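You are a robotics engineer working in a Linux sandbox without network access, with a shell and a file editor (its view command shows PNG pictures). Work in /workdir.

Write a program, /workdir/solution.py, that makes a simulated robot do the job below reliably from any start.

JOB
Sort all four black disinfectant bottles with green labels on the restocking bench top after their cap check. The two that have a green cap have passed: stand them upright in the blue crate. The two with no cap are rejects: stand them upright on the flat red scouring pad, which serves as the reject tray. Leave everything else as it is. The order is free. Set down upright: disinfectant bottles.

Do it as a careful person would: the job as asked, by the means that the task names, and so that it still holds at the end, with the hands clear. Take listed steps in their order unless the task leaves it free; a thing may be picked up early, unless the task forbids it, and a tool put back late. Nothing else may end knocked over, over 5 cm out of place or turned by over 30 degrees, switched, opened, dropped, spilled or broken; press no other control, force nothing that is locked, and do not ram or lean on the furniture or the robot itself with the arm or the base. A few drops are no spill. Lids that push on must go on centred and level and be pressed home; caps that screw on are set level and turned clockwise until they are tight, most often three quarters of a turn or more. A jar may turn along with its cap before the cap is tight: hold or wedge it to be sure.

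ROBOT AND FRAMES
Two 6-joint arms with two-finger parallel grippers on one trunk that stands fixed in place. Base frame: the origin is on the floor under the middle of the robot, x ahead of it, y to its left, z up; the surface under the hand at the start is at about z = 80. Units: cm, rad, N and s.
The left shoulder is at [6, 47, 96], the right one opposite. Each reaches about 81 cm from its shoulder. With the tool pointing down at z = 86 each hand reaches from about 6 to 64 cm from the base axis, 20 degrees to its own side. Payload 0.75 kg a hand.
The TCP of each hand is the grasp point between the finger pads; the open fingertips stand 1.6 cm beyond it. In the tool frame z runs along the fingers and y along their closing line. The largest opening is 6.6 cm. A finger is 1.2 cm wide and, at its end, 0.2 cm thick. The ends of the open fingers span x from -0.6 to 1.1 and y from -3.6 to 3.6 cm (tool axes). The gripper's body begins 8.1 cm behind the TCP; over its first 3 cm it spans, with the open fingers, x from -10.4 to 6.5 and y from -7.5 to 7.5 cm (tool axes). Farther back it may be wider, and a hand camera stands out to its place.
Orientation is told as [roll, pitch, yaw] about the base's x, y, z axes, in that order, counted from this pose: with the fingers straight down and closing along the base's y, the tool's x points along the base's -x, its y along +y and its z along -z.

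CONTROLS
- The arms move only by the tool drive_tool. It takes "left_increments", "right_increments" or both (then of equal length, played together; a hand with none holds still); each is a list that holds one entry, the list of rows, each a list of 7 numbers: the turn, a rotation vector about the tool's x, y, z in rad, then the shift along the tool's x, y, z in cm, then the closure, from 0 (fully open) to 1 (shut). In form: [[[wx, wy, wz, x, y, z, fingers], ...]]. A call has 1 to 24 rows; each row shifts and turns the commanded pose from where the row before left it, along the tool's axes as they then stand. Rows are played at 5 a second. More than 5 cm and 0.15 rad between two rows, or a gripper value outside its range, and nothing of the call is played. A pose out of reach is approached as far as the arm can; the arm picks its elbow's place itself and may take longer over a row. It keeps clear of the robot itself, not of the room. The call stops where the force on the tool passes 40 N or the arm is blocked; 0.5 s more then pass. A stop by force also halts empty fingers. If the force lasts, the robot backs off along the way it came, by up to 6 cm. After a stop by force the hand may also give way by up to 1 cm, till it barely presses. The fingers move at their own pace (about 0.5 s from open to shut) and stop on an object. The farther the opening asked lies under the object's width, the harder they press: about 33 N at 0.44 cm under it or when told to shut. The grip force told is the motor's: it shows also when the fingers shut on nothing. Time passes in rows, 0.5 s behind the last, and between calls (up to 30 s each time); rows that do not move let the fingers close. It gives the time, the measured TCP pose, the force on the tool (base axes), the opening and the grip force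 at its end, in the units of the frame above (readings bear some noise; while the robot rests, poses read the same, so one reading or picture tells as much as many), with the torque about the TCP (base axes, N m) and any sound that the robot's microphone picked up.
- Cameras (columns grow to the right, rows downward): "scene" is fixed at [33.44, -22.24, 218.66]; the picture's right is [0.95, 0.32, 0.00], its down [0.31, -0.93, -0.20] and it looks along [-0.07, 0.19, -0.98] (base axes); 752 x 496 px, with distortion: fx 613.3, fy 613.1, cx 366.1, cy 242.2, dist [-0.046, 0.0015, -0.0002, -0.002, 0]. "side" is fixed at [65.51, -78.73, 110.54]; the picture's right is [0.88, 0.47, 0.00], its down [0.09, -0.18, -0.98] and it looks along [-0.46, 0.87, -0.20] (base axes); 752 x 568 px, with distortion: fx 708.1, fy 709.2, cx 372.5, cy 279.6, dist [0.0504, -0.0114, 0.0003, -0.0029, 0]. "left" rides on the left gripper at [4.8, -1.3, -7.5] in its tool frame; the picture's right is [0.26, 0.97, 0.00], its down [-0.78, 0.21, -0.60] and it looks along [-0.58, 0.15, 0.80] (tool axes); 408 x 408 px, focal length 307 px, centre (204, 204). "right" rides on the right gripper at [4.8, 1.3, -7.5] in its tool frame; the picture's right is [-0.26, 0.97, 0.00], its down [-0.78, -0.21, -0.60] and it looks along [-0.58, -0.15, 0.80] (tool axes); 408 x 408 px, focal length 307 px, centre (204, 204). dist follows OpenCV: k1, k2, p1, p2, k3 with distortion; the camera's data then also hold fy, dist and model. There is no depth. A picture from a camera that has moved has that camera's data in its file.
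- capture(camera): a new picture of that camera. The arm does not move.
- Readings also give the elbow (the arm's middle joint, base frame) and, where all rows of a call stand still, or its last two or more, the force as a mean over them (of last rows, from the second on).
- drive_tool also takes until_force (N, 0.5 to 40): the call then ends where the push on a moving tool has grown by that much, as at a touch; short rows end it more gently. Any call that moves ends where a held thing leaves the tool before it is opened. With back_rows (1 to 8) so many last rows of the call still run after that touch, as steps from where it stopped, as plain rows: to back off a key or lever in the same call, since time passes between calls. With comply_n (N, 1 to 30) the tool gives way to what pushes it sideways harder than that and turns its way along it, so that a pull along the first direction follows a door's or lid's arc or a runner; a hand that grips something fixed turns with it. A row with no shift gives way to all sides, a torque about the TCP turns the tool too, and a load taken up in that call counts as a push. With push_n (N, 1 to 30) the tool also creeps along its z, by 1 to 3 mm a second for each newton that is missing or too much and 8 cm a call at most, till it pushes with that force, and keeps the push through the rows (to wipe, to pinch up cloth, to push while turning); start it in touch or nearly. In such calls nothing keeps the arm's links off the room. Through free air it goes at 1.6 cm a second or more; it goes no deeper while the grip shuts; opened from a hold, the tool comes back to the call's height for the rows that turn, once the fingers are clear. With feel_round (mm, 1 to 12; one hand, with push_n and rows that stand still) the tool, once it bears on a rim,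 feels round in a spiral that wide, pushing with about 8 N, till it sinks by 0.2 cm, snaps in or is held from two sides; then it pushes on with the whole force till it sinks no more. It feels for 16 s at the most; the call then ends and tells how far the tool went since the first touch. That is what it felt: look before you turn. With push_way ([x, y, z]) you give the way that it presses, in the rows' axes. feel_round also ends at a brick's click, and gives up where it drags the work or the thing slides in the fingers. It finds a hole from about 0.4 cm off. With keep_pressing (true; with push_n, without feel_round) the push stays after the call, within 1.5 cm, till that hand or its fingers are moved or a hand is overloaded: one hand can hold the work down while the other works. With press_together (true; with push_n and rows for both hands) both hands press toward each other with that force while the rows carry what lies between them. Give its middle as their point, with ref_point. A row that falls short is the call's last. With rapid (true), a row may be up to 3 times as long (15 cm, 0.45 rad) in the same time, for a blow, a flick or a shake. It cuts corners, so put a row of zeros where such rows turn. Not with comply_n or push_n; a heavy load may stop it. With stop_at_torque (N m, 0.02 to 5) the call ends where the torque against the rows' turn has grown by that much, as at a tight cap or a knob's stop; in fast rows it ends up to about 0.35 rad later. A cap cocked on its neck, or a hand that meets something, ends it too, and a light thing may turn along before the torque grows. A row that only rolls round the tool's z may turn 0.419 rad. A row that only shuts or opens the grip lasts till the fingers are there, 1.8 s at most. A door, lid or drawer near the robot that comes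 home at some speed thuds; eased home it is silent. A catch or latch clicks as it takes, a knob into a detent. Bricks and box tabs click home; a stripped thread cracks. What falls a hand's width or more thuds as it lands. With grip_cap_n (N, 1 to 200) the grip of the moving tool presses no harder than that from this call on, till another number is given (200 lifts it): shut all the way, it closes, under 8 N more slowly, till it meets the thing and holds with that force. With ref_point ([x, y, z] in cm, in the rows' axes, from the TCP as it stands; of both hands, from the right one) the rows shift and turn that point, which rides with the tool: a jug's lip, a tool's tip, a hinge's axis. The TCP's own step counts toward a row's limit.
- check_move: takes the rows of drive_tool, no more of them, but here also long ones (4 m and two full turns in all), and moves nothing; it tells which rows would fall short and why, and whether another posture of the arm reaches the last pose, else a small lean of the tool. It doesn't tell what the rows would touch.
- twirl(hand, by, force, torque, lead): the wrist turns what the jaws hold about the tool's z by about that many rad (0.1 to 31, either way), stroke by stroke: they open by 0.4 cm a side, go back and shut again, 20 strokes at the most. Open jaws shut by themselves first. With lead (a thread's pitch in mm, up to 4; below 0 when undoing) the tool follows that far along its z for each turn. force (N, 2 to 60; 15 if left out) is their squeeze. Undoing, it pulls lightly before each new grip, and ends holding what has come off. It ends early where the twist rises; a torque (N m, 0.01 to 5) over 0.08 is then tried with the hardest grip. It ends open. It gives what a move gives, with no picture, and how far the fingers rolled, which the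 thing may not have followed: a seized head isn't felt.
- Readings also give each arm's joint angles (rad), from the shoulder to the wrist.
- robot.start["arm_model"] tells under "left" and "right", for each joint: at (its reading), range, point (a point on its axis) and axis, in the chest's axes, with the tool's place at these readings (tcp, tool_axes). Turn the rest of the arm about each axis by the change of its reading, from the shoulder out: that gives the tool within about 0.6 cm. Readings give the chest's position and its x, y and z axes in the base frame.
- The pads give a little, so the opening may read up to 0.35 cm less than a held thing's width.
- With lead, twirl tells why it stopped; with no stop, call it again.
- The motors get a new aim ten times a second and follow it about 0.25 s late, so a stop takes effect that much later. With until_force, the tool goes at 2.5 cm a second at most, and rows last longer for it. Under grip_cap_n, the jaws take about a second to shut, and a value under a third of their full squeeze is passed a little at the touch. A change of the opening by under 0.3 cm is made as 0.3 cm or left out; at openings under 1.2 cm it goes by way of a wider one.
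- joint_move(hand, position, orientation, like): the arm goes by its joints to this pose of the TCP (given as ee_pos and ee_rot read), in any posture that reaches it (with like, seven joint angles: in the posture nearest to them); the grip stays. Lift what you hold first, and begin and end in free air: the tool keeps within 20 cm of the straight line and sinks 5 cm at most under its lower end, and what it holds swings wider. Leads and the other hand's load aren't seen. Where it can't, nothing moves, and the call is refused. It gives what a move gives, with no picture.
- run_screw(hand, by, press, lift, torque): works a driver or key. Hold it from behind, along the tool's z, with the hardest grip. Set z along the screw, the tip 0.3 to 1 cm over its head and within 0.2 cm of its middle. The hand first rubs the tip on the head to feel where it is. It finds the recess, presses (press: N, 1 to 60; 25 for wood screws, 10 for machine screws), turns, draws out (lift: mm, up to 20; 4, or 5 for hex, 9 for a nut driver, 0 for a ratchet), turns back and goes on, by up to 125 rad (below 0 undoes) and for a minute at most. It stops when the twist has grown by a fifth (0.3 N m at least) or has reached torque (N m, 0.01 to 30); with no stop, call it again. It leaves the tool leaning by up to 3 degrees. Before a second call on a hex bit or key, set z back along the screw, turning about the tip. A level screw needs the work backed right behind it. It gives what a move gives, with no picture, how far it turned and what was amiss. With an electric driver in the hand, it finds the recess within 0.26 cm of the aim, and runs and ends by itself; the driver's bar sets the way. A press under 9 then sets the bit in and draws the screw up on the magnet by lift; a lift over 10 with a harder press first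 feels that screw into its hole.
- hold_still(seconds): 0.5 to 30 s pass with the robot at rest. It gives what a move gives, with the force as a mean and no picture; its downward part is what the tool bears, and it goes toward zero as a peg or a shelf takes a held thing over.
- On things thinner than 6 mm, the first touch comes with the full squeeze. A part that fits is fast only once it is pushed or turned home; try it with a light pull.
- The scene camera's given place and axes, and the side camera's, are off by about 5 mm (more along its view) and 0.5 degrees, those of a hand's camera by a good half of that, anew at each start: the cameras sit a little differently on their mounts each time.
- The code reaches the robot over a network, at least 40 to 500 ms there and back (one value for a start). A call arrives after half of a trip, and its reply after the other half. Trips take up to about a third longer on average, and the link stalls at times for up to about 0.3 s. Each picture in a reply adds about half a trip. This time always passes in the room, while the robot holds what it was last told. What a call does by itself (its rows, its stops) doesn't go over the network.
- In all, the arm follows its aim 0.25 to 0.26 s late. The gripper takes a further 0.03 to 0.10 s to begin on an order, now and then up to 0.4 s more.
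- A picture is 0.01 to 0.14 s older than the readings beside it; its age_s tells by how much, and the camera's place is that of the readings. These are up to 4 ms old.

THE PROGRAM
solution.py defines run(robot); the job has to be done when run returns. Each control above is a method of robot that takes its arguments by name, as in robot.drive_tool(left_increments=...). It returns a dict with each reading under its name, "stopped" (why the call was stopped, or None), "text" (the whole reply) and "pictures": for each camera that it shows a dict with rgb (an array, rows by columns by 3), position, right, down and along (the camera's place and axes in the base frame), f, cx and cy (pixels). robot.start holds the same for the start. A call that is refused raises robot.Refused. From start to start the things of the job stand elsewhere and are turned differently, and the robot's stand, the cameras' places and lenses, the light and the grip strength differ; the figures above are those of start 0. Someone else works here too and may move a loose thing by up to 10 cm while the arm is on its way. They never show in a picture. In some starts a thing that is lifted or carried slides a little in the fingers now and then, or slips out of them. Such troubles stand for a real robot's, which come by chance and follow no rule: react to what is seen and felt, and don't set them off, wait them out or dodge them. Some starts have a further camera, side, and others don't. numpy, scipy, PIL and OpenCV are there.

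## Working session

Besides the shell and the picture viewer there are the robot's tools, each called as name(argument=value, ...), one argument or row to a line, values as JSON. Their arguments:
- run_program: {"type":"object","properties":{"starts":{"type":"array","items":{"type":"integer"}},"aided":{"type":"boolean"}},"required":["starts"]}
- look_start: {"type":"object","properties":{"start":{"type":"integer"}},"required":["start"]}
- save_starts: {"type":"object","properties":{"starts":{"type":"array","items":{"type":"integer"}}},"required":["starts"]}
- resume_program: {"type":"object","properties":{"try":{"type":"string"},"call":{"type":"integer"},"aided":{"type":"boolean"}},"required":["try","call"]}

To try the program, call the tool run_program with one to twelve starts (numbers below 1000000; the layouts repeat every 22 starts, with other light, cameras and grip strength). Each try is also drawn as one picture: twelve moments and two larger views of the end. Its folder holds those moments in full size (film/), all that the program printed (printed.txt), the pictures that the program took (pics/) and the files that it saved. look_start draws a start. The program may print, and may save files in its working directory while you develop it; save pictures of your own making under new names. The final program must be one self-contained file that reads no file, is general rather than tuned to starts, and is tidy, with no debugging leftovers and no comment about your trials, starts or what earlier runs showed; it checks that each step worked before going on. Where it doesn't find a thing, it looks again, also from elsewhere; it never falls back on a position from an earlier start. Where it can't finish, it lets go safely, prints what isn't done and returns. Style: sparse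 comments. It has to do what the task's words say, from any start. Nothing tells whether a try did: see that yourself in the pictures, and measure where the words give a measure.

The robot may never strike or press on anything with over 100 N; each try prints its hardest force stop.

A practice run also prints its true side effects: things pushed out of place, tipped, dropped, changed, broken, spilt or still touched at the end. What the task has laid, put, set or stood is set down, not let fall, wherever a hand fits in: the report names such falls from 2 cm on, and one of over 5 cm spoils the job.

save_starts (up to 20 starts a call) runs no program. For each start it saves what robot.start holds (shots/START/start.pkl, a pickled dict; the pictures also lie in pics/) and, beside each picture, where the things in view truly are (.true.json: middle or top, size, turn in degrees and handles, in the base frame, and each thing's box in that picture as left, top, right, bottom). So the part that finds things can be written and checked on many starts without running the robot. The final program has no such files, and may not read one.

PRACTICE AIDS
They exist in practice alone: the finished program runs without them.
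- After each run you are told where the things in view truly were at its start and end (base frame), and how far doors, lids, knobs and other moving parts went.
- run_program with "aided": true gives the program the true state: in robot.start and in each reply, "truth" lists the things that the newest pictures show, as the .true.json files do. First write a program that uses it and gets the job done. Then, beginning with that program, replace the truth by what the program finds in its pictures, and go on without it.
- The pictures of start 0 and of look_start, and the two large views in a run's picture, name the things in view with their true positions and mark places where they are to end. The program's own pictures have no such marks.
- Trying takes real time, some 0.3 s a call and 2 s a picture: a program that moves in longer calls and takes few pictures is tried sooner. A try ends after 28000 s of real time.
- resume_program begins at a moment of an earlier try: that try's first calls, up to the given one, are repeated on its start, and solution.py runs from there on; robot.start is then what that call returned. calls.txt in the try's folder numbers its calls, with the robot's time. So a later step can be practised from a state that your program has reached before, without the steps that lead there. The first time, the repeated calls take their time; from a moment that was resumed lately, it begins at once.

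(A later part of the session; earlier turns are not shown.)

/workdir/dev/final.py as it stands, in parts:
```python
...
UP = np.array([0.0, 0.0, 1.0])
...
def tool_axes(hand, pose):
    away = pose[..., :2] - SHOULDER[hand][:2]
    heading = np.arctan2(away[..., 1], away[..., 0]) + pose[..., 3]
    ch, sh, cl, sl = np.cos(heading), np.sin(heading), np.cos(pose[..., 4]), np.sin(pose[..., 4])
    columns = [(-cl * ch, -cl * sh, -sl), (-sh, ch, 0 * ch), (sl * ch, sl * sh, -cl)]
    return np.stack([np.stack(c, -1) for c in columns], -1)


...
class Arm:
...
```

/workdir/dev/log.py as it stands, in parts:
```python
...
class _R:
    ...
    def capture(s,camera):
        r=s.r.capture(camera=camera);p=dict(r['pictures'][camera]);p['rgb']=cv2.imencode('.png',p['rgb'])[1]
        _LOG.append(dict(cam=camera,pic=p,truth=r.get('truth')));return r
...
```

run_program(
  starts=[120,121,122,123,124,125,126,127,128,129],
)

```text
start 120: the program ran to its end; ended at 408 s after 280 calls; force stops 0; side effects: none; picture: runs/020_start120/film.png
truly, at the start (base frame, cm): pine disinfectant bottle middle [32.8, 10.2, 89.3], turned -45.0 degrees; crate top [57.9, 7.3, 81.2], turned 91.0 degrees; pine disinfectant bottle middle [39.5, -2.2, 89.3], turned -75.0 degrees; pine disinfectant bottle middle [34.8, -19.3, 89.3], turned -104.0 degrees; scouring pad middle [61.8, -37.1, 80.5], turned -82.0 degrees; pine disinfectant bottle middle [49.9, -25.4, 89.3], turned -180.0 degrees; pine disinfectant cap middle [32.8, 10.2, 97.9], turned -45.0 degrees; pine disinfectant cap middle [39.5, -2.2, 97.9], turned -75.0 degrees; plastic crate middle [57.9, 7.3, 86.0], turned 91.0 degrees; bathroom cleaner cap middle [60.0, -65.0, 104.0], turned -95.0 degrees
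truly, at the end (base frame, cm): pine disinfectant bottle middle [52.7, 16.3, 90.5], turned -31.0 degrees; crate top [57.9, 7.3, 81.2], turned 91.0 degrees; pine disinfectant bottle middle [53.1, 1.0, 90.5], turned -65.0 degrees; pine disinfectant bottle middle [59.1, -32.9, 90.0], turned -137.0 degrees; scouring pad middle [61.9, -37.1, 80.4], turned -82.0 degrees; pine disinfectant bottle middle [61.3, -40.3, 90.1], turned 162.0 degrees; bathroom cleaner cap middle [60.0, -65.0, 104.0], turned -95.0 degrees; pine disinfectant cap middle [52.7, 16.3, 99.1], turned -31.0 degrees
truly, parts that move: print key slides from 0 (shut) to 4 (open) mm: -0 at the start, -0 to -0 on the way, -0 at the end; kitchen scale tare button slides from 0 (shut) to 2 (open) mm: -0 at the start, -0 to -0 on the way, -0 at the end; clear key slides from 0 (shut) to 4 (open) mm: -0 at the start, -0 to -0 on the way, -0 at the end; checker power switch turns from 8 (shut) to -8 (open) degrees: -8 at the start, -8 to -8 on the way, -8 at the end; label printer lid turns from 0 (shut) to 105 (open) degrees: -0 at the start, -0 to -0 on the way, -0 at the end; floor soap pump slides from 0 (shut) to 30 (open) mm: -0 at the start, -0 to -0 on the way, -0 at the end
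The capped bottles stand in the crate and the open ones on the pad.

start 121: the program ran to its end; ended at 230 s after 172 calls; force stops 0; side effects: none; picture: runs/020_start121/film.png
truly, at the start (base frame, cm): pine disinfectant bottle middle [33.1, 12.3, 89.3], turned 142.0 degrees; crate top [61.0, 21.3, 81.2], turned -90.0 degrees; pine disinfectant bottle middle [31.2, -5.5, 89.3], turned -157.0 degrees; pine disinfectant bottle middle [43.3, -10.3, 89.3], turned -40.0 degrees; scouring pad middle [65.1, -22.1, 80.5], turned 80.0 degrees; pine disinfectant bottle middle [34.9, -28.9, 89.3], turned 95.0 degrees; pine disinfectant cap middle [33.1, 12.3, 97.9], turned 142.0 degrees; pine disinfectant cap middle [31.2, -5.5, 97.9], turned -157.0 degrees; plastic crate middle [61.0, 21.3, 86.0], turned -90.0 degrees
truly, at the end (base frame, cm): pine disinfectant bottle middle [55.9, 16.6, 90.5], turned 162.0 degrees; crate top [61.0, 21.3, 81.2], turned -90.0 degrees; pine disinfectant bottle middle [60.9, 27.8, 90.5], turned -113.0 degrees; pine disinfectant bottle middle [65.8, -18.3, 90.1], turned -53.0 degrees; scouring pad middle [65.1, -22.1, 80.4], turned 80.0 degrees; pine disinfectant bottle middle [63.0, -25.7, 90.1], turned 83.0 degrees; bathroom cleaner cap middle [60.0, -65.0, 104.0], turned -95.0 degrees; pine disinfectant cap middle [60.9, 27.8, 99.1], turned -113.0 degrees; pine disinfectant cap middle [55.9, 16.6, 99.1], turned 162.0 degrees
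truly, parts that move: kitchen scale tare button slides from 0 (shut) to 2 (open) mm: -0 at the start, -0 to -0 on the way, -0 at the end; print key slides from 0 (shut) to 4 (open) mm: -0 at the start, -0 to -0 on the way, -0 at the end; floor soap pump slides from 0 (shut) to 30 (open) mm: -0 at the start, -0 to -0 on the way, -0 at the end; clear key slides from 0 (shut) to 4 (open) mm: -0 at the start, -0 to -0 on the way, -0 at the end; checker power switch turns from 8 (shut) to -8 (open) degrees: -8 at the start, -8 to -8 on the way, -8 at the end
Looking again: no free place can be reached with this grip
The capped bottles stand in the crate and the open ones on the pad.

start 122: the program ran to its end; ended at 276 s after 202 calls; force stops 0; side effects: none; picture: runs/020_start122/film.png
truly, at the start (base frame, cm): pine disinfectant bottle middle [36.9, 33.4, 89.3], turned -143.0 degrees; crate top [60.2, 19.1, 81.2], turned -92.0 degrees; pine disinfectant bottle middle [37.3, 9.6, 89.3], turned -64.0 degrees; pine disinfectant bottle middle [39.4, -6.0, 89.3], turned -65.0 degrees; scouring pad middle [61.6, -7.4, 80.5], turned 157.0 degrees; pine disinfectant bottle middle [44.0, -21.6, 89.3], turned 84.0 degrees; pine disinfectant cap middle [37.3, 9.6, 97.9], turned -64.0 degrees; pine disinfectant cap middle [36.9, 33.4, 97.9], turned -143.0 degrees; plastic crate middle [60.2, 19.1, 86.0], turned -92.0 degrees
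truly, at the end (base frame, cm): pine disinfectant bottle middle [56.1, 25.0, 90.5], turned -145.0 degrees; crate top [60.2, 19.1, 81.2], turned -92.0 degrees; pine disinfectant bottle middle [55.3, 14.3, 90.5], turned -47.0 degrees; pine disinfectant bottle middle [58.6, -6.7, 90.1], turned -76.0 degrees; scouring pad middle [61.6, -7.4, 80.4], turned 158.0 degrees; pine disinfectant bottle middle [66.0, -8.4, 90.1], turned 76.0 degrees; bathroom cleaner cap middle [60.0, -60.0, 104.0], turned -95.0 degrees; pine disinfectant cap middle [56.1, 25.0, 99.1], turned -145.0 degrees; bathroom cleaner bottle middle [60.0, -60.0, 92.1], turned -95.0 degrees
truly, parts that move: kitchen scale tare button slides from 0 (shut) to 2 (open) mm: -0 at the start, -0 to -0 on the way, -0 at the end; print key slides from 0 (shut) to 4 (open) mm: -0 at the start, -0 to -0 on the way, -0 at the end; floor soap pump slides from 0 (shut) to 30 (open) mm: -0 at the start, -0 to -0 on the way, -0 at the end
Not done: the open bottle at [66.8 -9.3] is not on the pad.

start 123: the program ran to its end; ended at 265 s after 181 calls; force stops 0; side effects: none; picture: runs/020_start123/film.png
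truly, at the start (base frame, cm): pine disinfectant bottle middle [33.7, 17.0, 89.3], turned -166.0 degrees; crate top [60.5, 27.7, 81.2], turned 85.0 degrees; pine disinfectant bottle middle [30.7, 4.3, 89.3], turned -86.0 degrees; pine disinfectant bottle middle [44.1, 3.1, 89.3], turned -114.0 degrees; scouring pad middle [65.1, -5.1, 80.5], turned -54.0 degrees; pine disinfectant bottle middle [41.0, -14.8, 89.3], turned -129.0 degrees; pine disinfectant cap middle [33.7, 17.0, 97.9], turned -166.0 degrees; pine disinfectant cap middle [30.7, 4.3, 97.9], turned -86.0 degrees; plastic crate middle [60.5, 27.7, 86.0], turned 85.0 degrees
truly, at the end (base frame, cm): pine disinfectant bottle middle [56.5, 33.3, 90.5], turned -135.0 degrees; crate top [60.5, 27.7, 81.2], turned 85.0 degrees; pine disinfectant bottle middle [55.1, 22.6, 90.5], turned -53.0 degrees; pine disinfectant bottle middle [68.7, -6.9, 90.1], turned -137.0 degrees; scouring pad middle [65.1, -5.1, 80.4], turned -54.0 degrees; pine disinfectant bottle middle [62.3, -2.2, 90.1], turned -134.0 degrees; pine disinfectant cap middle [56.5, 33.3, 99.1], turned -135.0 degrees; bathroom cleaner cap middle [60.0, -65.0, 104.0], turned -95.0 degrees; pine disinfectant cap middle [55.1, 22.6, 99.1], turned -53.0 degrees
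truly, parts that move: kitchen scale tare button slides from 0 (shut) to 2 (open) mm: -0 at the start, -0 to -0 on the way, -0 at the end; floor soap pump slides from 0 (shut) to 30 (open) mm: -0 at the start, -0 to -0 on the way, -0 at the end; print key slides from 0 (shut) to 4 (open) mm: -0 at the start, -0 to -0 on the way, -0 at the end; clear key slides from 0 (shut) to 4 (open) mm: -0 at the start, -0 to -0 on the way, -0 at the end
Looking again: the hand camera does not show the bottle where it should be
Looking again: the hand camera does not show the bottle where it should be
The capped bottles stand in the crate and the open ones on the pad.
Not done: an open bottle fell over, and what it spilt has not been wiped up.

start 124: the program ran to its end; ended at 258 s after 145 calls; force stops 0; side effects: none; picture: runs/020_start124/film.png
truly, at the start (base frame, cm): pine disinfectant bottle middle [29.2, 23.1, 89.3], turned 136.0 degrees; crate top [55.8, 23.7, 81.2], turned 88.0 degrees; pine disinfectant bottle middle [32.5, 3.6, 89.3], turned 105.0 degrees; pine disinfectant bottle middle [45.3, -17.6, 89.3], turned -87.0 degrees; scouring pad middle [58.8, -10.6, 80.5], turned 20.0 degrees; pine disinfectant bottle middle [28.8, -26.5, 89.3], turned -108.0 degrees; pine disinfectant cap middle [29.2, 23.1, 97.9], turned 136.0 degrees; pine disinfectant cap middle [32.5, 3.6, 97.9], turned 105.0 degrees; plastic crate middle [55.8, 23.7, 86.0], turned 88.0 degrees
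truly, at the end (base frame, cm): pine disinfectant bottle middle [50.8, 18.7, 90.5], turned 148.0 degrees; crate top [55.8, 23.7, 81.2], turned 88.0 degrees; pine disinfectant bottle middle [56.1, 29.7, 90.5], turned 144.0 degrees; pine disinfectant bottle middle [61.9, -8.4, 90.0], turned -89.0 degrees; scouring pad middle [58.8, -10.6, 80.4], turned 20.0 degrees; pine disinfectant bottle middle [55.4, -12.3, 90.0], turned -114.0 degrees; pine disinfectant cap middle [56.1, 29.7, 99.1], turned 144.0 degrees; bathroom cleaner cap middle [55.0, -70.0, 104.0], turned -95.0 degrees; pine disinfectant cap middle [50.8, 18.7, 99.1], turned 148.0 degrees
truly, parts that move: kitchen scale tare button slides from 0 (shut) to 2 (open) mm: -0 at the start, -0 to -0 on the way, -0 at the end; floor soap pump slides from 0 (shut) to 30 (open) mm: -0 at the start, -0 to -0 on the way, -0 at the end
The capped bottles stand in the crate and the open ones on the pad.

start 125: the program ran to its end; ended at 198 s after 146 calls; force stops 0; side effects: none; picture: runs/020_start125/film.png
truly, at the start (base frame, cm): pine disinfectant bottle middle [26.7, 11.4, 89.3], turned 72.0 degrees; crate top [52.3, 17.0, 81.2], turned -90.0 degrees; pine disinfectant bottle middle [34.3, -5.3, 89.3], turned -18.0 degrees; pine disinfectant bottle middle [35.4, -15.9, 89.3], turned 63.0 degrees; scouring pad middle [51.4, -23.4, 80.5], turned -124.0 degrees; pine disinfectant bottle middle [28.4, -37.6, 89.3], turned 98.0 degrees; pine disinfectant cap middle [26.7, 11.4, 97.9], turned 72.0 degrees; pine disinfectant cap middle [34.3, -5.3, 97.9], turned -18.0 degrees; plastic crate middle [52.3, 17.0, 86.0], turned -90.0 degrees; measuring jug middle [73.8, -0.1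, 87.2], turned 90.0 degrees
truly, at the end (base frame, cm): pine disinfectant bottle middle [52.1, 22.4, 90.5], turned 104.0 degrees; pine disinfectant bottle middle [52.1, 10.9, 90.5], turned 6.0 degrees; pine disinfectant bottle middle [54.2, -21.0, 90.1], turned 47.0 degrees; scouring pad middle [51.5, -23.4, 80.4], turned -124.0 degrees; pine disinfectant bottle middle [48.5, -25.5, 90.1], turned 102.0 degrees; bathroom cleaner cap middle [55.0, -65.0, 104.0], turned -95.0 degrees; pine disinfectant cap middle [52.1, 22.4, 99.1], turned 104.0 degrees; bathroom cleaner bottle middle [55.0, -65.0, 92.1], turned -95.0 degrees
truly, parts that move: kitchen scale tare button slides from 0 (shut) to 2 (open) mm: -0 at the start, -0 to -0 on the way, -0 at the end; print key slides from 0 (shut) to 4 (open) mm: -0 at the start, -0 to -0 on the way, -0 at the end; clear key slides from 0 (shut) to 4 (open) mm: -0 at the start, -0 to -0 on the way, -0 at the end; checker power switch turns from 8 (shut) to -8 (open) degrees: -8 at the start, -8 to -8 on the way, -8 at the end; floor soap pump slides from 0 (shut) to 30 (open) mm: -0 at the start, -0 to -0 on the way, -0 at the end
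The capped bottles stand in the crate and the open ones on the pad.

start 126: the program ran to its end; ended at 670 s after 362 calls; force stops 0; side effects: pine tipped; pine was dropped, not set down; picture: runs/020_start126/film.png
truly, at the start (base frame, cm): pine disinfectant bottle middle [44.0, 5.4, 89.3], turned 13.0 degrees; crate top [59.2, 29.9, 81.2], turned 157.0 degrees; pine disinfectant bottle middle [29.2, -9.5, 89.3], turned 176.0 degrees; pine disinfectant bottle middle [38.0, -14.3, 89.3], turned 57.0 degrees; scouring pad middle [54.7, -7.2, 80.5], turned 9.0 degrees; pine disinfectant bottle middle [40.0, -27.9, 89.3], turned 16.0 degrees; pine disinfectant cap middle [44.0, 5.4, 97.9], turned 13.0 degrees; pine disinfectant cap middle [29.2, -9.5, 97.9], turned 176.0 degrees; plastic crate middle [59.2, 29.9, 86.0], turned 157.0 degrees
truly, at the end (base frame, cm): pine disinfectant bottle middle [24.0, 8.8, 83.0], turned 29.0 degrees; crate top [59.3, 30.2, 81.2], turned 156.0 degrees; pine disinfectant bottle middle [29.2, -9.5, 89.3], turned 176.0 degrees; pine disinfectant bottle middle [51.1, -9.2, 90.0], turned 44.0 degrees; scouring pad middle [54.8, -7.2, 80.4], turned 9.0 degrees; pine disinfectant bottle middle [58.0, -5.4, 90.0], turned 32.0 degrees; bathroom cleaner cap middle [55.0, -60.0, 104.0], turned -95.0 degrees; pine disinfectant cap middle [29.2, -9.5, 97.9], turned 176.0 degrees; bathroom cleaner bottle middle [55.0, -60.0, 92.1], turned -95.0 degrees; toilet cleaner cap middle [56.4, -72.2, 101.1], turned -85.0 degrees; pine disinfectant cap middle [19.7, 16.3, 82.8], turned 29.0 degrees
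truly, parts that move: print key slides from 0 (shut) to 4 (open) mm: -0 at the start, -0 to -0 on the way, -0 at the end; kitchen scale tare button slides from 0 (shut) to 2 (open) mm: -0 at the start, -0 to -0 on the way, -0 at the end; clear key slides from 0 (shut) to 4 (open) mm: -0 at the start, -0 to -0 on the way, -0 at the end; checker power switch turns from 8 (shut) to -8 (open) degrees: -8 at the start, -8 to -8 on the way, -8 at the end; floor soap pump slides from 0 (shut) to 30 (open) mm: -0 at the start, -0 to -0 on the way, -0 at the end
Looking again: stopped in row 8 (left hand): the held thing left the tool; the commanded pose is now the measured one
Looking again: left hand out of reach, approached as far as the arm can
Looking again: left hand out of reach, approached as far as the arm can
Looking again: left hand out of reach, approached as far as the arm can
Looking again: left hand out of reach, approached as far as the arm can
Looking again: left hand out of reach, approached as far as the arm can
Looking again: left hand out of reach, approached as far as the arm can
Looking again: left hand out of reach, approached as far as the arm can
Looking again: left hand out of reach, approached as far as the arm can
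Looking again: left hand out of reach, approached as far as the arm can
Looking again: left hand out of reach, approached as far as the arm can
Looking again: left hand out of reach, approached as far as the arm can
Looking again: left hand out of reach, approached as far as the arm can
Looking again: left hand out of reach, approached as far as the arm can
Looking again: left hand out of reach, approached as far as the arm can
Looking again: left hand out of reach, approached as far as the arm can
Looking again: left hand out of reach, approached as far as the arm can
Looking again: left hand out of reach, approached as far as the arm can
Looking again: left hand out of reach, approached as far as the arm can
Looking again: left hand out of reach, approached as far as the arm can
Looking again: left hand out of reach, approached as far as the arm can
Not done: the capped bottle at [29.1 -9.4] is not in the crate.
Not done: the capped bottle at [28.4  0.9] is not in the crate.

start 127: the program ran to its end; ended at 232 s after 159 calls; force stops 0; side effects: none; picture: runs/020_start127/film.png
truly, at the start (base frame, cm): pine disinfectant bottle middle [34.3, 30.0, 89.3], turned 170.0 degrees; crate top [54.6, 22.0, 81.2], turned -90.0 degrees; pine disinfectant bottle middle [32.6, 5.0, 89.3], turned 63.0 degrees; pine disinfectant bottle middle [35.4, -14.8, 89.3], turned -61.0 degrees; scouring pad middle [59.5, -17.3, 80.5], turned 124.0 degrees; pine disinfectant bottle middle [39.0, -27.9, 89.3], turned -2.0 degrees; pine disinfectant cap middle [32.6, 5.0, 97.9], turned 63.0 degrees; pine disinfectant cap middle [34.3, 30.0, 97.9], turned 170.0 degrees; plastic crate middle [54.6, 22.0, 86.0], turned -90.0 degrees; kitchen scale tare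 button middle [76.0, -22.5, 81.9], slid to -0.0 (shut 0.0, open 0.2)
truly, at the end (base frame, cm): pine disinfectant bottle middle [49.8, 17.1, 90.5], turned 169.0 degrees; crate top [54.6, 22.0, 81.2], turned -90.0 degrees; pine disinfectant bottle middle [55.4, 28.5, 90.5], turned 100.0 degrees; pine disinfectant bottle middle [62.6, -20.4, 90.0], turned -81.0 degrees; scouring pad middle [59.6, -17.2, 80.4], turned 124.0 degrees; pine disinfectant bottle middle [57.3, -14.2, 90.0], turned 0.0 degrees; pine disinfectant cap middle [55.4, 28.5, 99.1], turned 100.0 degrees; bathroom cleaner cap middle [60.0, -60.0, 104.0], turned -95.0 degrees; pine disinfectant cap middle [49.8, 17.1, 99.1], turned 169.0 degrees; bathroom cleaner bottle middle [60.0, -60.0, 92.1], turned -95.0 degrees
truly, parts that move: kitchen scale tare button slides from 0 (shut) to 2 (open) mm: -0 at the start, -0 to -0 on the way, -0 at the end; print key slides from 0 (shut) to 4 (open) mm: -0 at the start, -0 to -0 on the way, -0 at the end; clear key slides from 0 (shut) to 4 (open) mm: -0 at the start, -0 to -0 on the way, -0 at the end; checker power switch turns from 8 (shut) to -8 (open) degrees: -8 at the start, -8 to -8 on the way, -8 at the end; floor soap pump slides from 0 (shut) to 30 (open) mm: -0 at the start, -0 to -0 on the way, -0 at the end
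Looking again: the two cameras disagree on the bottle's place
The capped bottles stand in the crate and the open ones on the pad.

start 128: the program ran to its end; ended at 214 s after 163 calls; force stops 0; side effects: none; picture: runs/020_start128/film.png
truly, at the start (base frame, cm): pine disinfectant bottle middle [32.8, 6.4, 89.3], turned 119.0 degrees; crate top [63.4, 24.8, 81.2], turned 21.0 degrees; pine disinfectant bottle middle [35.7, -12.1, 89.3], turned -70.0 degrees; pine disinfectant bottle middle [49.0, -17.2, 89.3], turned -88.0 degrees; scouring pad middle [69.0, -25.7, 80.5], turned -11.0 degrees; pine disinfectant bottle middle [40.2, -32.9, 89.3], turned 122.0 degrees; pine disinfectant cap middle [32.8, 6.4, 97.9], turned 119.0 degrees; pine disinfectant cap middle [35.7, -12.1, 97.9], turned -70.0 degrees; plastic crate middle [63.4, 24.8, 86.0], turned 21.0 degrees
truly, at the end (base frame, cm): pine disinfectant bottle middle [52.5, 24.4, 90.5], turned 149.0 degrees; crate top [63.4, 24.8, 81.2], turned 21.0 degrees; pine disinfectant bottle middle [68.2, 26.4, 90.5], turned -25.0 degrees; pine disinfectant bottle middle [64.8, -26.1, 90.1], turned -104.0 degrees; scouring pad middle [69.1, -25.7, 80.4], turned -11.0 degrees; pine disinfectant bottle middle [72.7, -25.5, 90.1], turned 115.0 degrees; pine disinfectant cap middle [52.5, 24.4, 99.1], turned 149.0 degrees; bathroom cleaner cap middle [60.0, -65.0, 104.0], turned -95.0 degrees
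truly, parts that move: print key slides from 0 (shut) to 4 (open) mm: -0 at the start, -0 to -0 on the way, -0 at the end; kitchen scale tare button slides from 0 (shut) to 2 (open) mm: -0 at the start, -0 to -0 on the way, -0 at the end; clear key slides from 0 (shut) to 4 (open) mm: -0 at the start, -0 to -0 on the way, -0 at the end; checker power switch turns from 8 (shut) to -8 (open) degrees: -8 at the start, -8 to -8 on the way, -8 at the end; floor soap pump slides from 0 (shut) to 30 (open) mm: -0 at the start, -0 to -0 on the way, -0 at the end; label printer lid turns from 0 (shut) to 105 (open) degrees: -0 at the start, -0 to -0 on the way, -0 at the end; checker wall switch turns from 8 (shut) to -8 (open) degrees: -8 at the start, -8 to -8 on the way, -8 at the end
The capped bottles stand in the crate and the open ones on the pad.

start 129: the program ran to its end; ended at 206 s after 139 calls; force stops 0; side effects: none; picture: runs/020_start129/film.png
truly, at the start (base frame, cm): pine disinfectant bottle middle [39.1, 26.3, 89.3], turned -159.0 degrees; crate top [62.0, 32.9, 81.2], turned -93.0 degrees; pine disinfectant bottle middle [43.4, 5.0, 89.3], turned -48.0 degrees; pine disinfectant bottle middle [41.8, -4.9, 89.3], turned 148.0 degrees; scouring pad middle [58.9, -17.6, 80.5], turned 136.0 degrees; pine disinfectant bottle middle [45.0, -24.3, 89.3], turned -83.0 degrees; pine disinfectant cap middle [39.1, 26.3, 97.9], turned -159.0 degrees; pine disinfectant cap middle [43.4, 5.0, 97.9], turned -48.0 degrees; plastic crate middle [62.0, 32.9, 86.0], turned -93.0 degrees
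truly, at the end (base frame, cm): pine disinfectant bottle middle [56.5, 27.8, 90.5], turned -147.0 degrees; crate top [62.0, 32.9, 81.2], turned -93.0 degrees; pine disinfectant bottle middle [61.8, 38.5, 90.5], turned -8.0 degrees; pine disinfectant bottle middle [55.1, -15.7, 90.0], turned 135.0 degrees; scouring pad middle [59.0, -17.6, 80.4], turned 136.0 degrees; pine disinfectant bottle middle [61.7, -19.4, 90.0], turned -86.0 degrees; pine disinfectant cap middle [56.5, 27.8, 99.1], turned -147.0 degrees; pine disinfectant cap middle [61.8, 38.5, 99.1], turned -8.0 degrees; bathroom cleaner cap middle [65.0, -60.0, 104.0], turned -95.0 degrees
truly, parts that move: kitchen scale tare button slides from 0 (shut) to 2 (open) mm: -0 at the start, -0 to -0 on the way, -0 at the end; print key slides from 0 (shut) to 4 (open) mm: -0 at the start, -0 to -0 on the way, -0 at the end; clear key slides from 0 (shut) to 4 (open) mm: -0 at the start, -0 to -0 on the way, -0 at the end; checker power switch turns from 8 (shut) to -8 (open) degrees: -8 at the start, -8 to -8 on the way, -8 at the end
The capped bottles stand in the crate and the open ones on the pad.
```

```bash
cd /workdir && python3 dev/summ.py 'runs/020*' | cut -c1-420; grep -v glance runs/020_start126/trace.txt | awk '/^move left/{f=1} f' | head -22 | cut -c1-190; ls runs/020_start126/film; grep -n "left the tool" runs/020_start126/calls.txt | cut -c1-200
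```

```text
120 | r20 -0.3,0.5 w2.7 d0.1 | r20 -0.4,0.4 w2.7 d-0.0 | r25 wk0.5 -0.5,0.7 w2.7 d-0.8 | r20 -0.1,0.6 w2.7 d-0.1 | l25 0.9,1.8 w3.5 d0.3 | l25 -0.4,0.7 w3.4 d0.0 | l45 -0.3,0.5 w3.4 d0.1 [[4.52,1.95],[-2.71,1.23]]
121 | r45 -0.3,0.6 w2.8 d-0.1 | r30 -0.3,0.4 w2.8 d-0.3 | l15 | l25 -0.4,0.4 w3.5 d0.2 | l30 -0.3,0.5 w3.5 d0.2 [[4.32,0.2],[-3.03,1.09]]
122 | r60 -0.4,0.1 w2.8 SLID[0.1 0.3] d0.1 | r45 -0.1,0.5 w2.8 wk0.46 d0.0 | l20 0.7,1.6 w3.5 d0.1 | l20 -0.4,0.6 w3.4 d0.2 | l30 -0.3,-0.1 w3.4 SLID[-0.4  0.3] d0.0 [[-4.82,-0.57],[3.29,0.72]]
123 | r75 wk0.19 !sight the hand camera does not show  | r75 wk0.2 !sight the hand camera does not show  | r65 EXTRA -0.2,0.2 w2.7 EXTRA EXTRA d0.1 | r60 -0.2,0.0 w2.7 d-0.1 | l15 -0.5,0.0 w3.4 d0.3 | l20 -0.4,0.5 w3.4 d0.3 [[-3.72,-1.83],[3.74,0.58]]
124 | r50 -0.2,0.1 w2.8 d-0.0 | r30 -0.1,0.4 w2.7 d-0.1 | l15 -0.2,0.1 w3.5 d0.4 | l15 -0.3,0.2 w3.4 d0.1 [[-3.78,-0.96],[3.47,0.65]]
125 | r15 -0.5,0.3 w2.8 d-0.3 | r15 -0.4,0.2 w2.7 d-0.4 | l15 -0.5,0.4 w3.4 d-0.0 | l25 -0.4,0.2 w3.4 d0.1 [[-3.71,0.99],[3.08,-1.]]
126 | r50 -0.1,0.5 w2.7 d-0.4 | r25 0.9,2.3 w2.6 d0.1 | r25 -0.1,0.5 w2.7 d-0.2 | l15 EXTRA -0.3,0.4 w3.4 EXTRA !carry_to  the held thing left the to | l15 | l15 | l15 | l15 | l15 | l15 | l15 | l15 | l15 | l15 | l15 | l15 | l15 | l15 | l15 | l15 | l15 | l15 | l15 | l15 [[-3.48,-1.58],[3.54,1.03]]
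127 | r30 | r35 -0.2,0.5 w2.7 d-0.3 | r30 -0.4,0.3 w2.9 d-0.5 | l15 -0.2,0.2 w3.4 d0.3 | l15 -0.3,0.6 w3.4 d0.1 [[-4.2,-0.74],[3.8,0.39]]
128 | r55 -0.2,0.1 w2.7 d-0.2 | r35 -0.2,0.4 w2.8 d-0.3 | l15 -0.5,0.4 w3.4 wk0.48 d0.0 | l45 -0.3,0.5 w3.5 d-0.3 [[-3.3,-0.43],[4.12,1.5]]
129 | r35 -0.2,0.5 w2.7 d-0.3 | r25 -0.1,0.4 w2.7 d-0.2 | l20 -0.3,0.6 w3.4 d0.2 | l15 -0.2,0.2 w3.4 d0.1 [[-3.26,-0.95],[4.14,1.2]]
move left [44.14  5.77 97.7   0.    0.26] [54.07 32.26 98.9   0.    0.26]
  sight 31 [43.85  5.05 97.73] moved [-0.29 -0.72  0.03] tool [-2.71 -0.86  8.72] axis [0.7 2. ] w 6.6
  sight 33 [43.88  5.2  97.87] moved [0.02 0.15 0.15] tool [-1.54  0.17  4.1 ] axis [0.5 1.9] w 6.6
  sight 34 [43.89  5.43 98.1 ] moved [0.01 0.23 0.23] tool [-0.22  0.29  0.34] axis [0.  2.4] w 6.6
  tie [45.28  5.87 80.  ] [-1.39 -0.43]
  sight 35 [ 43.66   5.3  102.75] moved [-0.08  0.01  0.13] tool [-0.32 -0.05  0.44] axis [0.4 0.1] w 3.44
  carried [ 43.8   5.1 102.2] neck [ 43.66   5.3  102.75] F [-20.6  23.7 -15.8]
  !! carry_to stopped in row 8 (left hand): the held thing left the tool; the commanded pose is now the measured one
survey C[30.3 -9.4 80. ] o[59.  -4.7 80.9] o[52.7 -8.5 80.9] C[29.5  1.  83.1]LIES120 pad[55.95 -6.9   0.18] crate[60.35 30.74 -0.42] local [array([3.46, 1.58]), array([-3.54, -1.01])]
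move left [19.47 16.2  83.1   0.12  0.26] [38.    0.   97.7   0.07  0.26]
  sight 38 [19.99 15.34 82.49] moved [ 0.52 -0.86 -0.61] tool [-2.83  0.09  9.74] axis [-28.   49.9] w 6.6
  sight 40 [20.09 15.56 82.67] moved [0.1  0.22 0.18] tool [-0.97  0.15  3.99] axis [-28.6  49.6] w 6.6
survey C[30.3 -9.4 80. ] o[59.  -4.7 80.9] o[52.7 -8.5 80.9] C[29.6  1.  83.1]LIES120 pad[55.95 -6.89  3.31] crate[60.35 30.74 -0.42] local [array([-3.47, -1.58]), array([3.56, 1.05])]
move left [19.47 16.18 83.1   0.12  0.26] [38.    0.   97.7   0.07  0.26]
  sight 42 [19.97 15.33 82.49] moved [ 0.49 -0.85 -0.61] tool [-2.81  0.16  9.7 ] axis [-28.2  49.8] w 6.6
  sight 44 [20.08 15.58 82.68] moved [0.11 0.26 0.19] tool [-0.92  0.27  3.86] axis [-28.6  49.6] w 6.6
survey C[30.3 -9.4 80. ] o[59.  -4.8 80.9] o[52.7 -8.6 80.9] C[29.5  1.  83.1]LIES120 pad[55.95 -6.89  0.17] crate[60.36 30.73  2.72] local [array([3.44, 1.55]), array([-3.56, -1.05])]
move left [19.47 16.19 83.1   0.11  0.26] [38.    0.   97.7   0.07  0.26]
  sight 46 [19.99 15.37 82.51] moved [ 0.52 -0.82 -0.59] tool [-2.8   0.26  9.64] axis [-28.   49.9] w 6.6
  sight 48 [20.   15.64 82.74] moved [0.01 0.27 0.23] tool [-0.88  0.13  3.81] axis [-28.8  49.5] w 6.6
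survey C[30.3 -9.4 80. ] o[59.  -4.8 80.9] o[52.7 -8.5 80.9] C[29.6  1.  83.1]LIES120 pad[55.95 -6.9   0.17] crate[60.35 30.74 -0.42] local [array([3.42, 1.55]), array([-3.53, -1.01])]
move left [19.47 16.18 83.1   0.12  0.26] [38.    0.   97.7   0.07  0.26]
00_0s.png
01_59s.png
02_108s.png
03_198s.png
04_283s.png
05_346s.png
06_419s.png
07_494s.png
08_554s.png
09_604s.png
10_645s.png
11_670s.png
```

View /workdir/runs/020_start126/film.png

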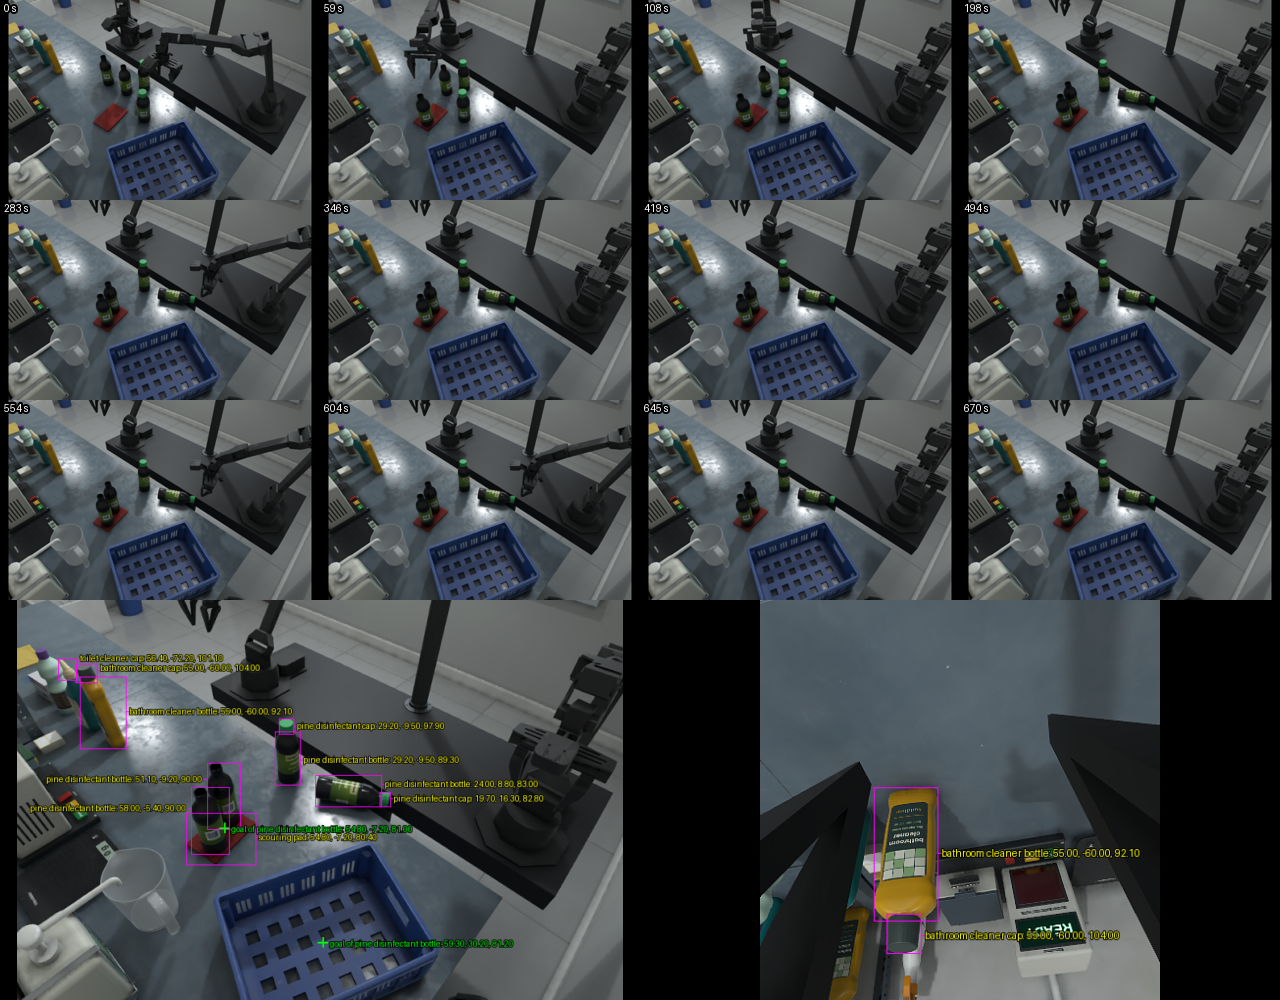

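```bash
cd /workdir && head -3 runs/020_start126/calls.txt | cut -c1-250; sed -n '108,150p' runs/020_start126/calls.txt | cut -c1-220; grep -n glance runs/020_start126/trace.txt | sed -n '8,11p' | cut -c1-200; ls runs/020_start126/pics | sed -n '30,48p' | tr '\n' ' '
```

```text
1 4.5 s drive_tool
2 5.3 s joint_move
3 8.8 s drive_tool
108 143.6 s capture
109 152.4 s drive_tool
110 152.5 s capture
111 152.8 s capture
112 155.9 s drive_tool
113 156.0 s capture
114 158.2 s drive_tool
115 159.3 s drive_tool
116 159.4 s capture
117 161.4 s drive_tool
118 163.8 s drive_tool
119 163.9 s capture
120 164.3 s capture
121 167.7 s drive_tool
122 171.9 s drive_tool
123 172.8 s joint_move
124 172.9 s capture
125 178.9 s drive_tool
126 182.3 s drive_tool
127 182.4 s capture
128 182.8 s capture
129 186.1 s drive_tool
130 187.3 s drive_tool
131 187.4 s capture
132 189.2 s drive_tool
133 192.1 s drive_tool
134 197.3 s drive_tool
135 198.1 s joint_move
136 198.3 s capture
137 204.1 s drive_tool
138 207.5 s drive_tool
139 207.7 s capture
140 207.9 s capture
141 211.2 s drive_tool
142 212.4 s drive_tool
143 212.7 s capture
144 214.4 s drive_tool
145 217.2 s drive_tool
146 222.3 s drive_tool
147 223.1 s joint_move
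148 223.2 s capture
149 229.2 s drive_tool
150 232.6 s drive_tool
44:  glance C[45.3  5.9 80. ] C[30.2 -9.4 80. ] o[59.2 -4.7 80.9] pad[55.97 -6.93  0.18] crate[60.32 30.48 -0.41]
51:  glance C[30.2 -9.4 80. ] o[59.  -4.7 80.9] o[52.7 -8.5 80.9] C[31.4 -7.4 80. ] pad[55.95 -6.9   0.18] crate[60.09 30.15  2.73]
57:  glance C[30.2 -9.4 80. ] o[59.  -4.7 80.9] o[52.7 -8.5 80.9] C[31.4 -7.4 80. ] pad[55.95 -6.9   0.18] crate[60.09 30.15  2.73]
62:  glance C[30.3 -9.4 80. ] o[59.  -4.7 80.9] o[52.7 -8.5 80.9] pad[55.95 -6.9   0.18] crate[60.35 30.74 -0.42]
034_scene.png 052_right.json 052_right.png 056_scene.json 056_scene.png 059_right.json 059_right.png 060_scene.json 060_scene.png 063_right.json 063_right.png 068_right.json 068_right.png 072_right.json 072_right.png 073_scene.json 073_scene.png 087_right.json 087_right.png 
```

```bash
cd /workdir && cat > solution.py <<'E'
def run(robot):
    print(robot.start["text"][:900])
    robot.capture(camera="scene"); robot.capture(camera="left")
E
```

```text
(no output)
```

resume_program(
  try="020_start126",
  call=121,
)

```text
start 126: the program ran to its end; ended at 168 s after 2 calls; force stops 0; side effects: pine tipped; pine was dropped, not set down; picture: runs/021_start126/film.png
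truly, at the start (base frame, cm): pine disinfectant bottle middle [44.0, 5.4, 89.3], turned 13.0 degrees; crate top [59.2, 29.9, 81.2], turned 157.0 degrees; pine disinfectant bottle middle [29.2, -9.5, 89.3], turned 176.0 degrees; pine disinfectant bottle middle [38.0, -14.3, 89.3], turned 57.0 degrees; scouring pad middle [54.7, -7.2, 80.5], turned 9.0 degrees; pine disinfectant bottle middle [40.0, -27.9, 89.3], turned 16.0 degrees; pine disinfectant cap middle [44.0, 5.4, 97.9], turned 13.0 degrees; pine disinfectant cap middle [29.2, -9.5, 97.9], turned 176.0 degrees; plastic crate middle [59.2, 29.9, 86.0], turned 157.0 degrees
truly, at the end (base frame, cm): pine disinfectant bottle middle [25.6, 9.8, 83.0], turned 31.0 degrees; crate top [59.3, 30.2, 81.2], turned 156.0 degrees; pine disinfectant bottle middle [29.2, -9.5, 89.3], turned 176.0 degrees; pine disinfectant bottle middle [51.1, -9.2, 90.0], turned 44.0 degrees; scouring pad middle [54.8, -7.2, 80.4], turned 9.0 degrees; pine disinfectant bottle middle [58.0, -5.4, 90.0], turned 32.0 degrees; pine disinfectant cap middle [29.2, -9.5, 97.9], turned 176.0 degrees; plastic crate middle [59.3, 30.2, 86.0], turned 156.0 degrees; pine disinfectant cap middle [21.1, 17.2, 82.9], turned 31.0 degrees; bathroom cleaner cap middle [55.0, -60.0, 104.0], turned -95.0 degrees; bathroom cleaner bottle middle [55.0, -60.0, 92.1], turned -95.0 degrees; measuring jug middle [77.5, -0.2, 87.2], turned 90.0 degrees; toilet cleaner cap middle [56.4, -72.2, 101.1], turned -85.0 degrees
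truly, parts that move: print key slides from 0 (shut) to 4 (open) mm: -0 at the start, -0 to -0 on the way, -0 at the end; kitchen scale tare button slides from 0 (shut) to 2 (open) mm: -0 at the start, -0 to -0 on the way, -0 at the end; clear key slides from 0 (shut) to 4 (open) mm: -0 at the start, -0 to -0 on the way, -0 at the end; checker power switch turns from 8 (shut) to -8 (open) degrees: -8 at the start, -8 to -8 on the way, -8 at the end; floor soap pump slides from 0 (shut) to 30 (open) mm: -0 at the start, -0 to -0 on the way, -0 at the end
time: 167.7
left_ee_pos: [43.96, 11.53, 106.16]
left_ee_rot: [0.002, -0.222, -0.752]
left_force: [-7.4, 7.1, -5.8]
left_ft_torque: [-0.03, -0.15, 0.03]
left_width: 0.0
left_gripper_force: 24.2
left_joint angles: [0.752, 0.433, 0.0, 0.974, -0.002, 1.515, -0.002]
left_elbow: [19.09, 34.71, 120.71]
right_ee_pos: [25.13, -47.14, 111.62]
right_ee_rot: [0.0, -0.187, 0.002]
right_force: [3.4, -0.8, 5.6]
right_ft_torque: [0.04, 0.32, 0.08]
right_width: 6.58
right_gripper_force: 0.1
right_joint angles: [-0.009, -0.654, 0.0, 1.962, 0.002, 1.649, -0.01]
right_elbow: [-7.51, -46.91, 123.42]
left joints allow a turn about the tool's z of: [2.967, -2.967]
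chest position: [-0.01, -0.0, 95.99]
chest axes: [[1.0, 0.0, 0.0], [0.0, 1.0, 0.0], [0.0, 0.0, 1.0]]
heard: thud
stopped in row 8 (left hand): the held thing left the tool; the commanded pose is now the measured one
```

```bash
cd /workdir && cat parts/*.py > solution.py && cat >> solution.py <<'E'

def run(robot):
    print(robot.start["text"][-330:])
    arm=Arm(robot,'left');print(arm.tcp)
    def chk(pose):
        ax=tool_axes('left',pose);turn=Rotation.from_matrix(arm.axes.T@ax).as_rotvec()
        up=pose[:3]*[1,1,0]+[0,0,95]
        rows=[np.r_[0,0,0,arm.axes.T@(8*UP),0].tolist(),np.r_[turn,arm.axes.T@(up-arm.tcp-8*UP),0].tolist(),np.r_[0,0,0,ax.T@(-5*UP),0].tolist()]+[np.r_[0,0,0,ax.T@(-.5*UP),0].tolist()]*18
        return robot.check_move(left_increments=[rows])
    r=chk(np.array([20,15.6,83,.12,.26]));print(r.keys(),r['text'][:700])
    import re
    for x in (16,18,20,22,24,26):
        for lean in (-.26,.26,.55):
            t=chk(np.array([x,15.6,83,.12,lean]))['text'];print(x,lean,t[:90].replace('\n',' '))
E
```

```text
(no output)
```

resume_program(
  try="020_start126",
  call=132,
)

```text
start 126: the program ran to its end; ended at 191 s after 19 calls; force stops 0; side effects: pine tipped; pine was dropped, not set down; picture: runs/022_start126/film.png
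truly, at the start (base frame, cm): pine disinfectant bottle middle [44.0, 5.4, 89.3], turned 13.0 degrees; crate top [59.2, 29.9, 81.2], turned 157.0 degrees; pine disinfectant bottle middle [29.2, -9.5, 89.3], turned 176.0 degrees; pine disinfectant bottle middle [38.0, -14.3, 89.3], turned 57.0 degrees; scouring pad middle [54.7, -7.2, 80.5], turned 9.0 degrees; pine disinfectant bottle middle [40.0, -27.9, 89.3], turned 16.0 degrees; pine disinfectant cap middle [44.0, 5.4, 97.9], turned 13.0 degrees; pine disinfectant cap middle [29.2, -9.5, 97.9], turned 176.0 degrees; plastic crate middle [59.2, 29.9, 86.0], turned 157.0 degrees
truly, at the end (base frame, cm): pine disinfectant bottle middle [24.0, 8.8, 83.0], turned 29.0 degrees; crate top [59.3, 30.2, 81.2], turned 156.0 degrees; pine disinfectant bottle middle [29.2, -9.5, 89.3], turned 176.0 degrees; pine disinfectant bottle middle [51.1, -9.2, 90.0], turned 44.0 degrees; scouring pad middle [54.8, -7.2, 80.4], turned 9.0 degrees; pine disinfectant bottle middle [58.0, -5.4, 90.0], turned 32.0 degrees; pine disinfectant cap middle [19.7, 16.3, 82.8], turned 29.0 degrees; pine disinfectant cap middle [29.2, -9.5, 97.9], turned 176.0 degrees; bathroom cleaner cap middle [55.0, -60.0, 104.0], turned -95.0 degrees; bathroom cleaner bottle middle [55.0, -60.0, 92.1], turned -95.0 degrees; toilet cleaner cap middle [56.4, -72.2, 101.1], turned -85.0 degrees; plastic crate middle [59.3, 30.2, 86.0], turned 156.0 degrees
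0.03, 0.01, 0.08]
right_width: 6.58
right_gripper_force: 0.1
right_joint angles: [-0.009, -0.654, 0.0, 1.962, 0.002, 1.648, -0.01]
right_elbow: [-7.61, -46.91, 123.42]
left joints allow a turn about the tool's z of: [0.0, -1.222]
chest position: [-0.01, -0.0, 95.99]
chest axes: [[1.0, 0.0, 0.0], [0.0, 1.0, 0.0], [0.0, 0.0, 1.0]]
[19.33 16.46 85.4 ]
dict_keys(['stopped', 'text', 'left hand would fall short', 'pictures']) left hand would fall short: row 14, 15, 16, 17, 18, 19, 20, 21 (row 14: the arm would meet the robot's body; short by 0.8 cm and 0.0 rad; no clear posture reaches the last pose from here)
16 -0.26 left hand would fall short: row 14, 15, 16, 17, 18, 19, 20, 21 (row 14: the arm would meet
16 0.26 left hand would fall short: row 14, 15, 16, 17, 18, 19, 20, 21 (row 14: the arm would meet
16 0.55 left hand would fall short: row 13, 14, 15, 16, 17, 18, 19, 20, 21 (row 13: the arm would 
18 -0.26 left hand would fall short: row 14, 15, 16, 17, 18, 19, 20, 21 (row 14: the arm would meet
18 0.26 left hand would fall short: row 14, 15, 16, 17, 18, 19, 20, 21 (row 14: the arm would meet
18 0.55 left hand would fall short: row 13, 14, 15, 16, 17, 18, 19, 20, 21 (row 13: the arm would 
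20 -0.26 left hand would fall short: row 14, 15, 16, 17, 18, 19, 20, 21 (row 14: the arm would meet
20 0.26 left hand would fall short: row 14, 15, 16, 17, 18, 19, 20, 21 (row 14: the arm would meet
20 0.55 left hand would fall short: row 13, 14, 15, 16, 17, 18, 19, 20, 21 (row 13: the arm would 
22 -0.26 left hand would fall short: row 21 (row 21: the arm would meet the robot's body; short by 
22 0.26 left hand would fall short: row 18, 19, 20, 21 (row 18: the arm would meet the robot's bod
22 0.55 left hand would fall short: row 17, 18, 19, 20, 21 (row 17: the arm would meet the robot's
24 -0.26 every row is in reach
24 0.26 every row is in reach
24 0.55 left hand would fall short: row 21 (row 21: the arm would meet the robot's body; short by 
26 -0.26 every row is in reach
26 0.26 every row is in reach
26 0.55 every row is in reach
```

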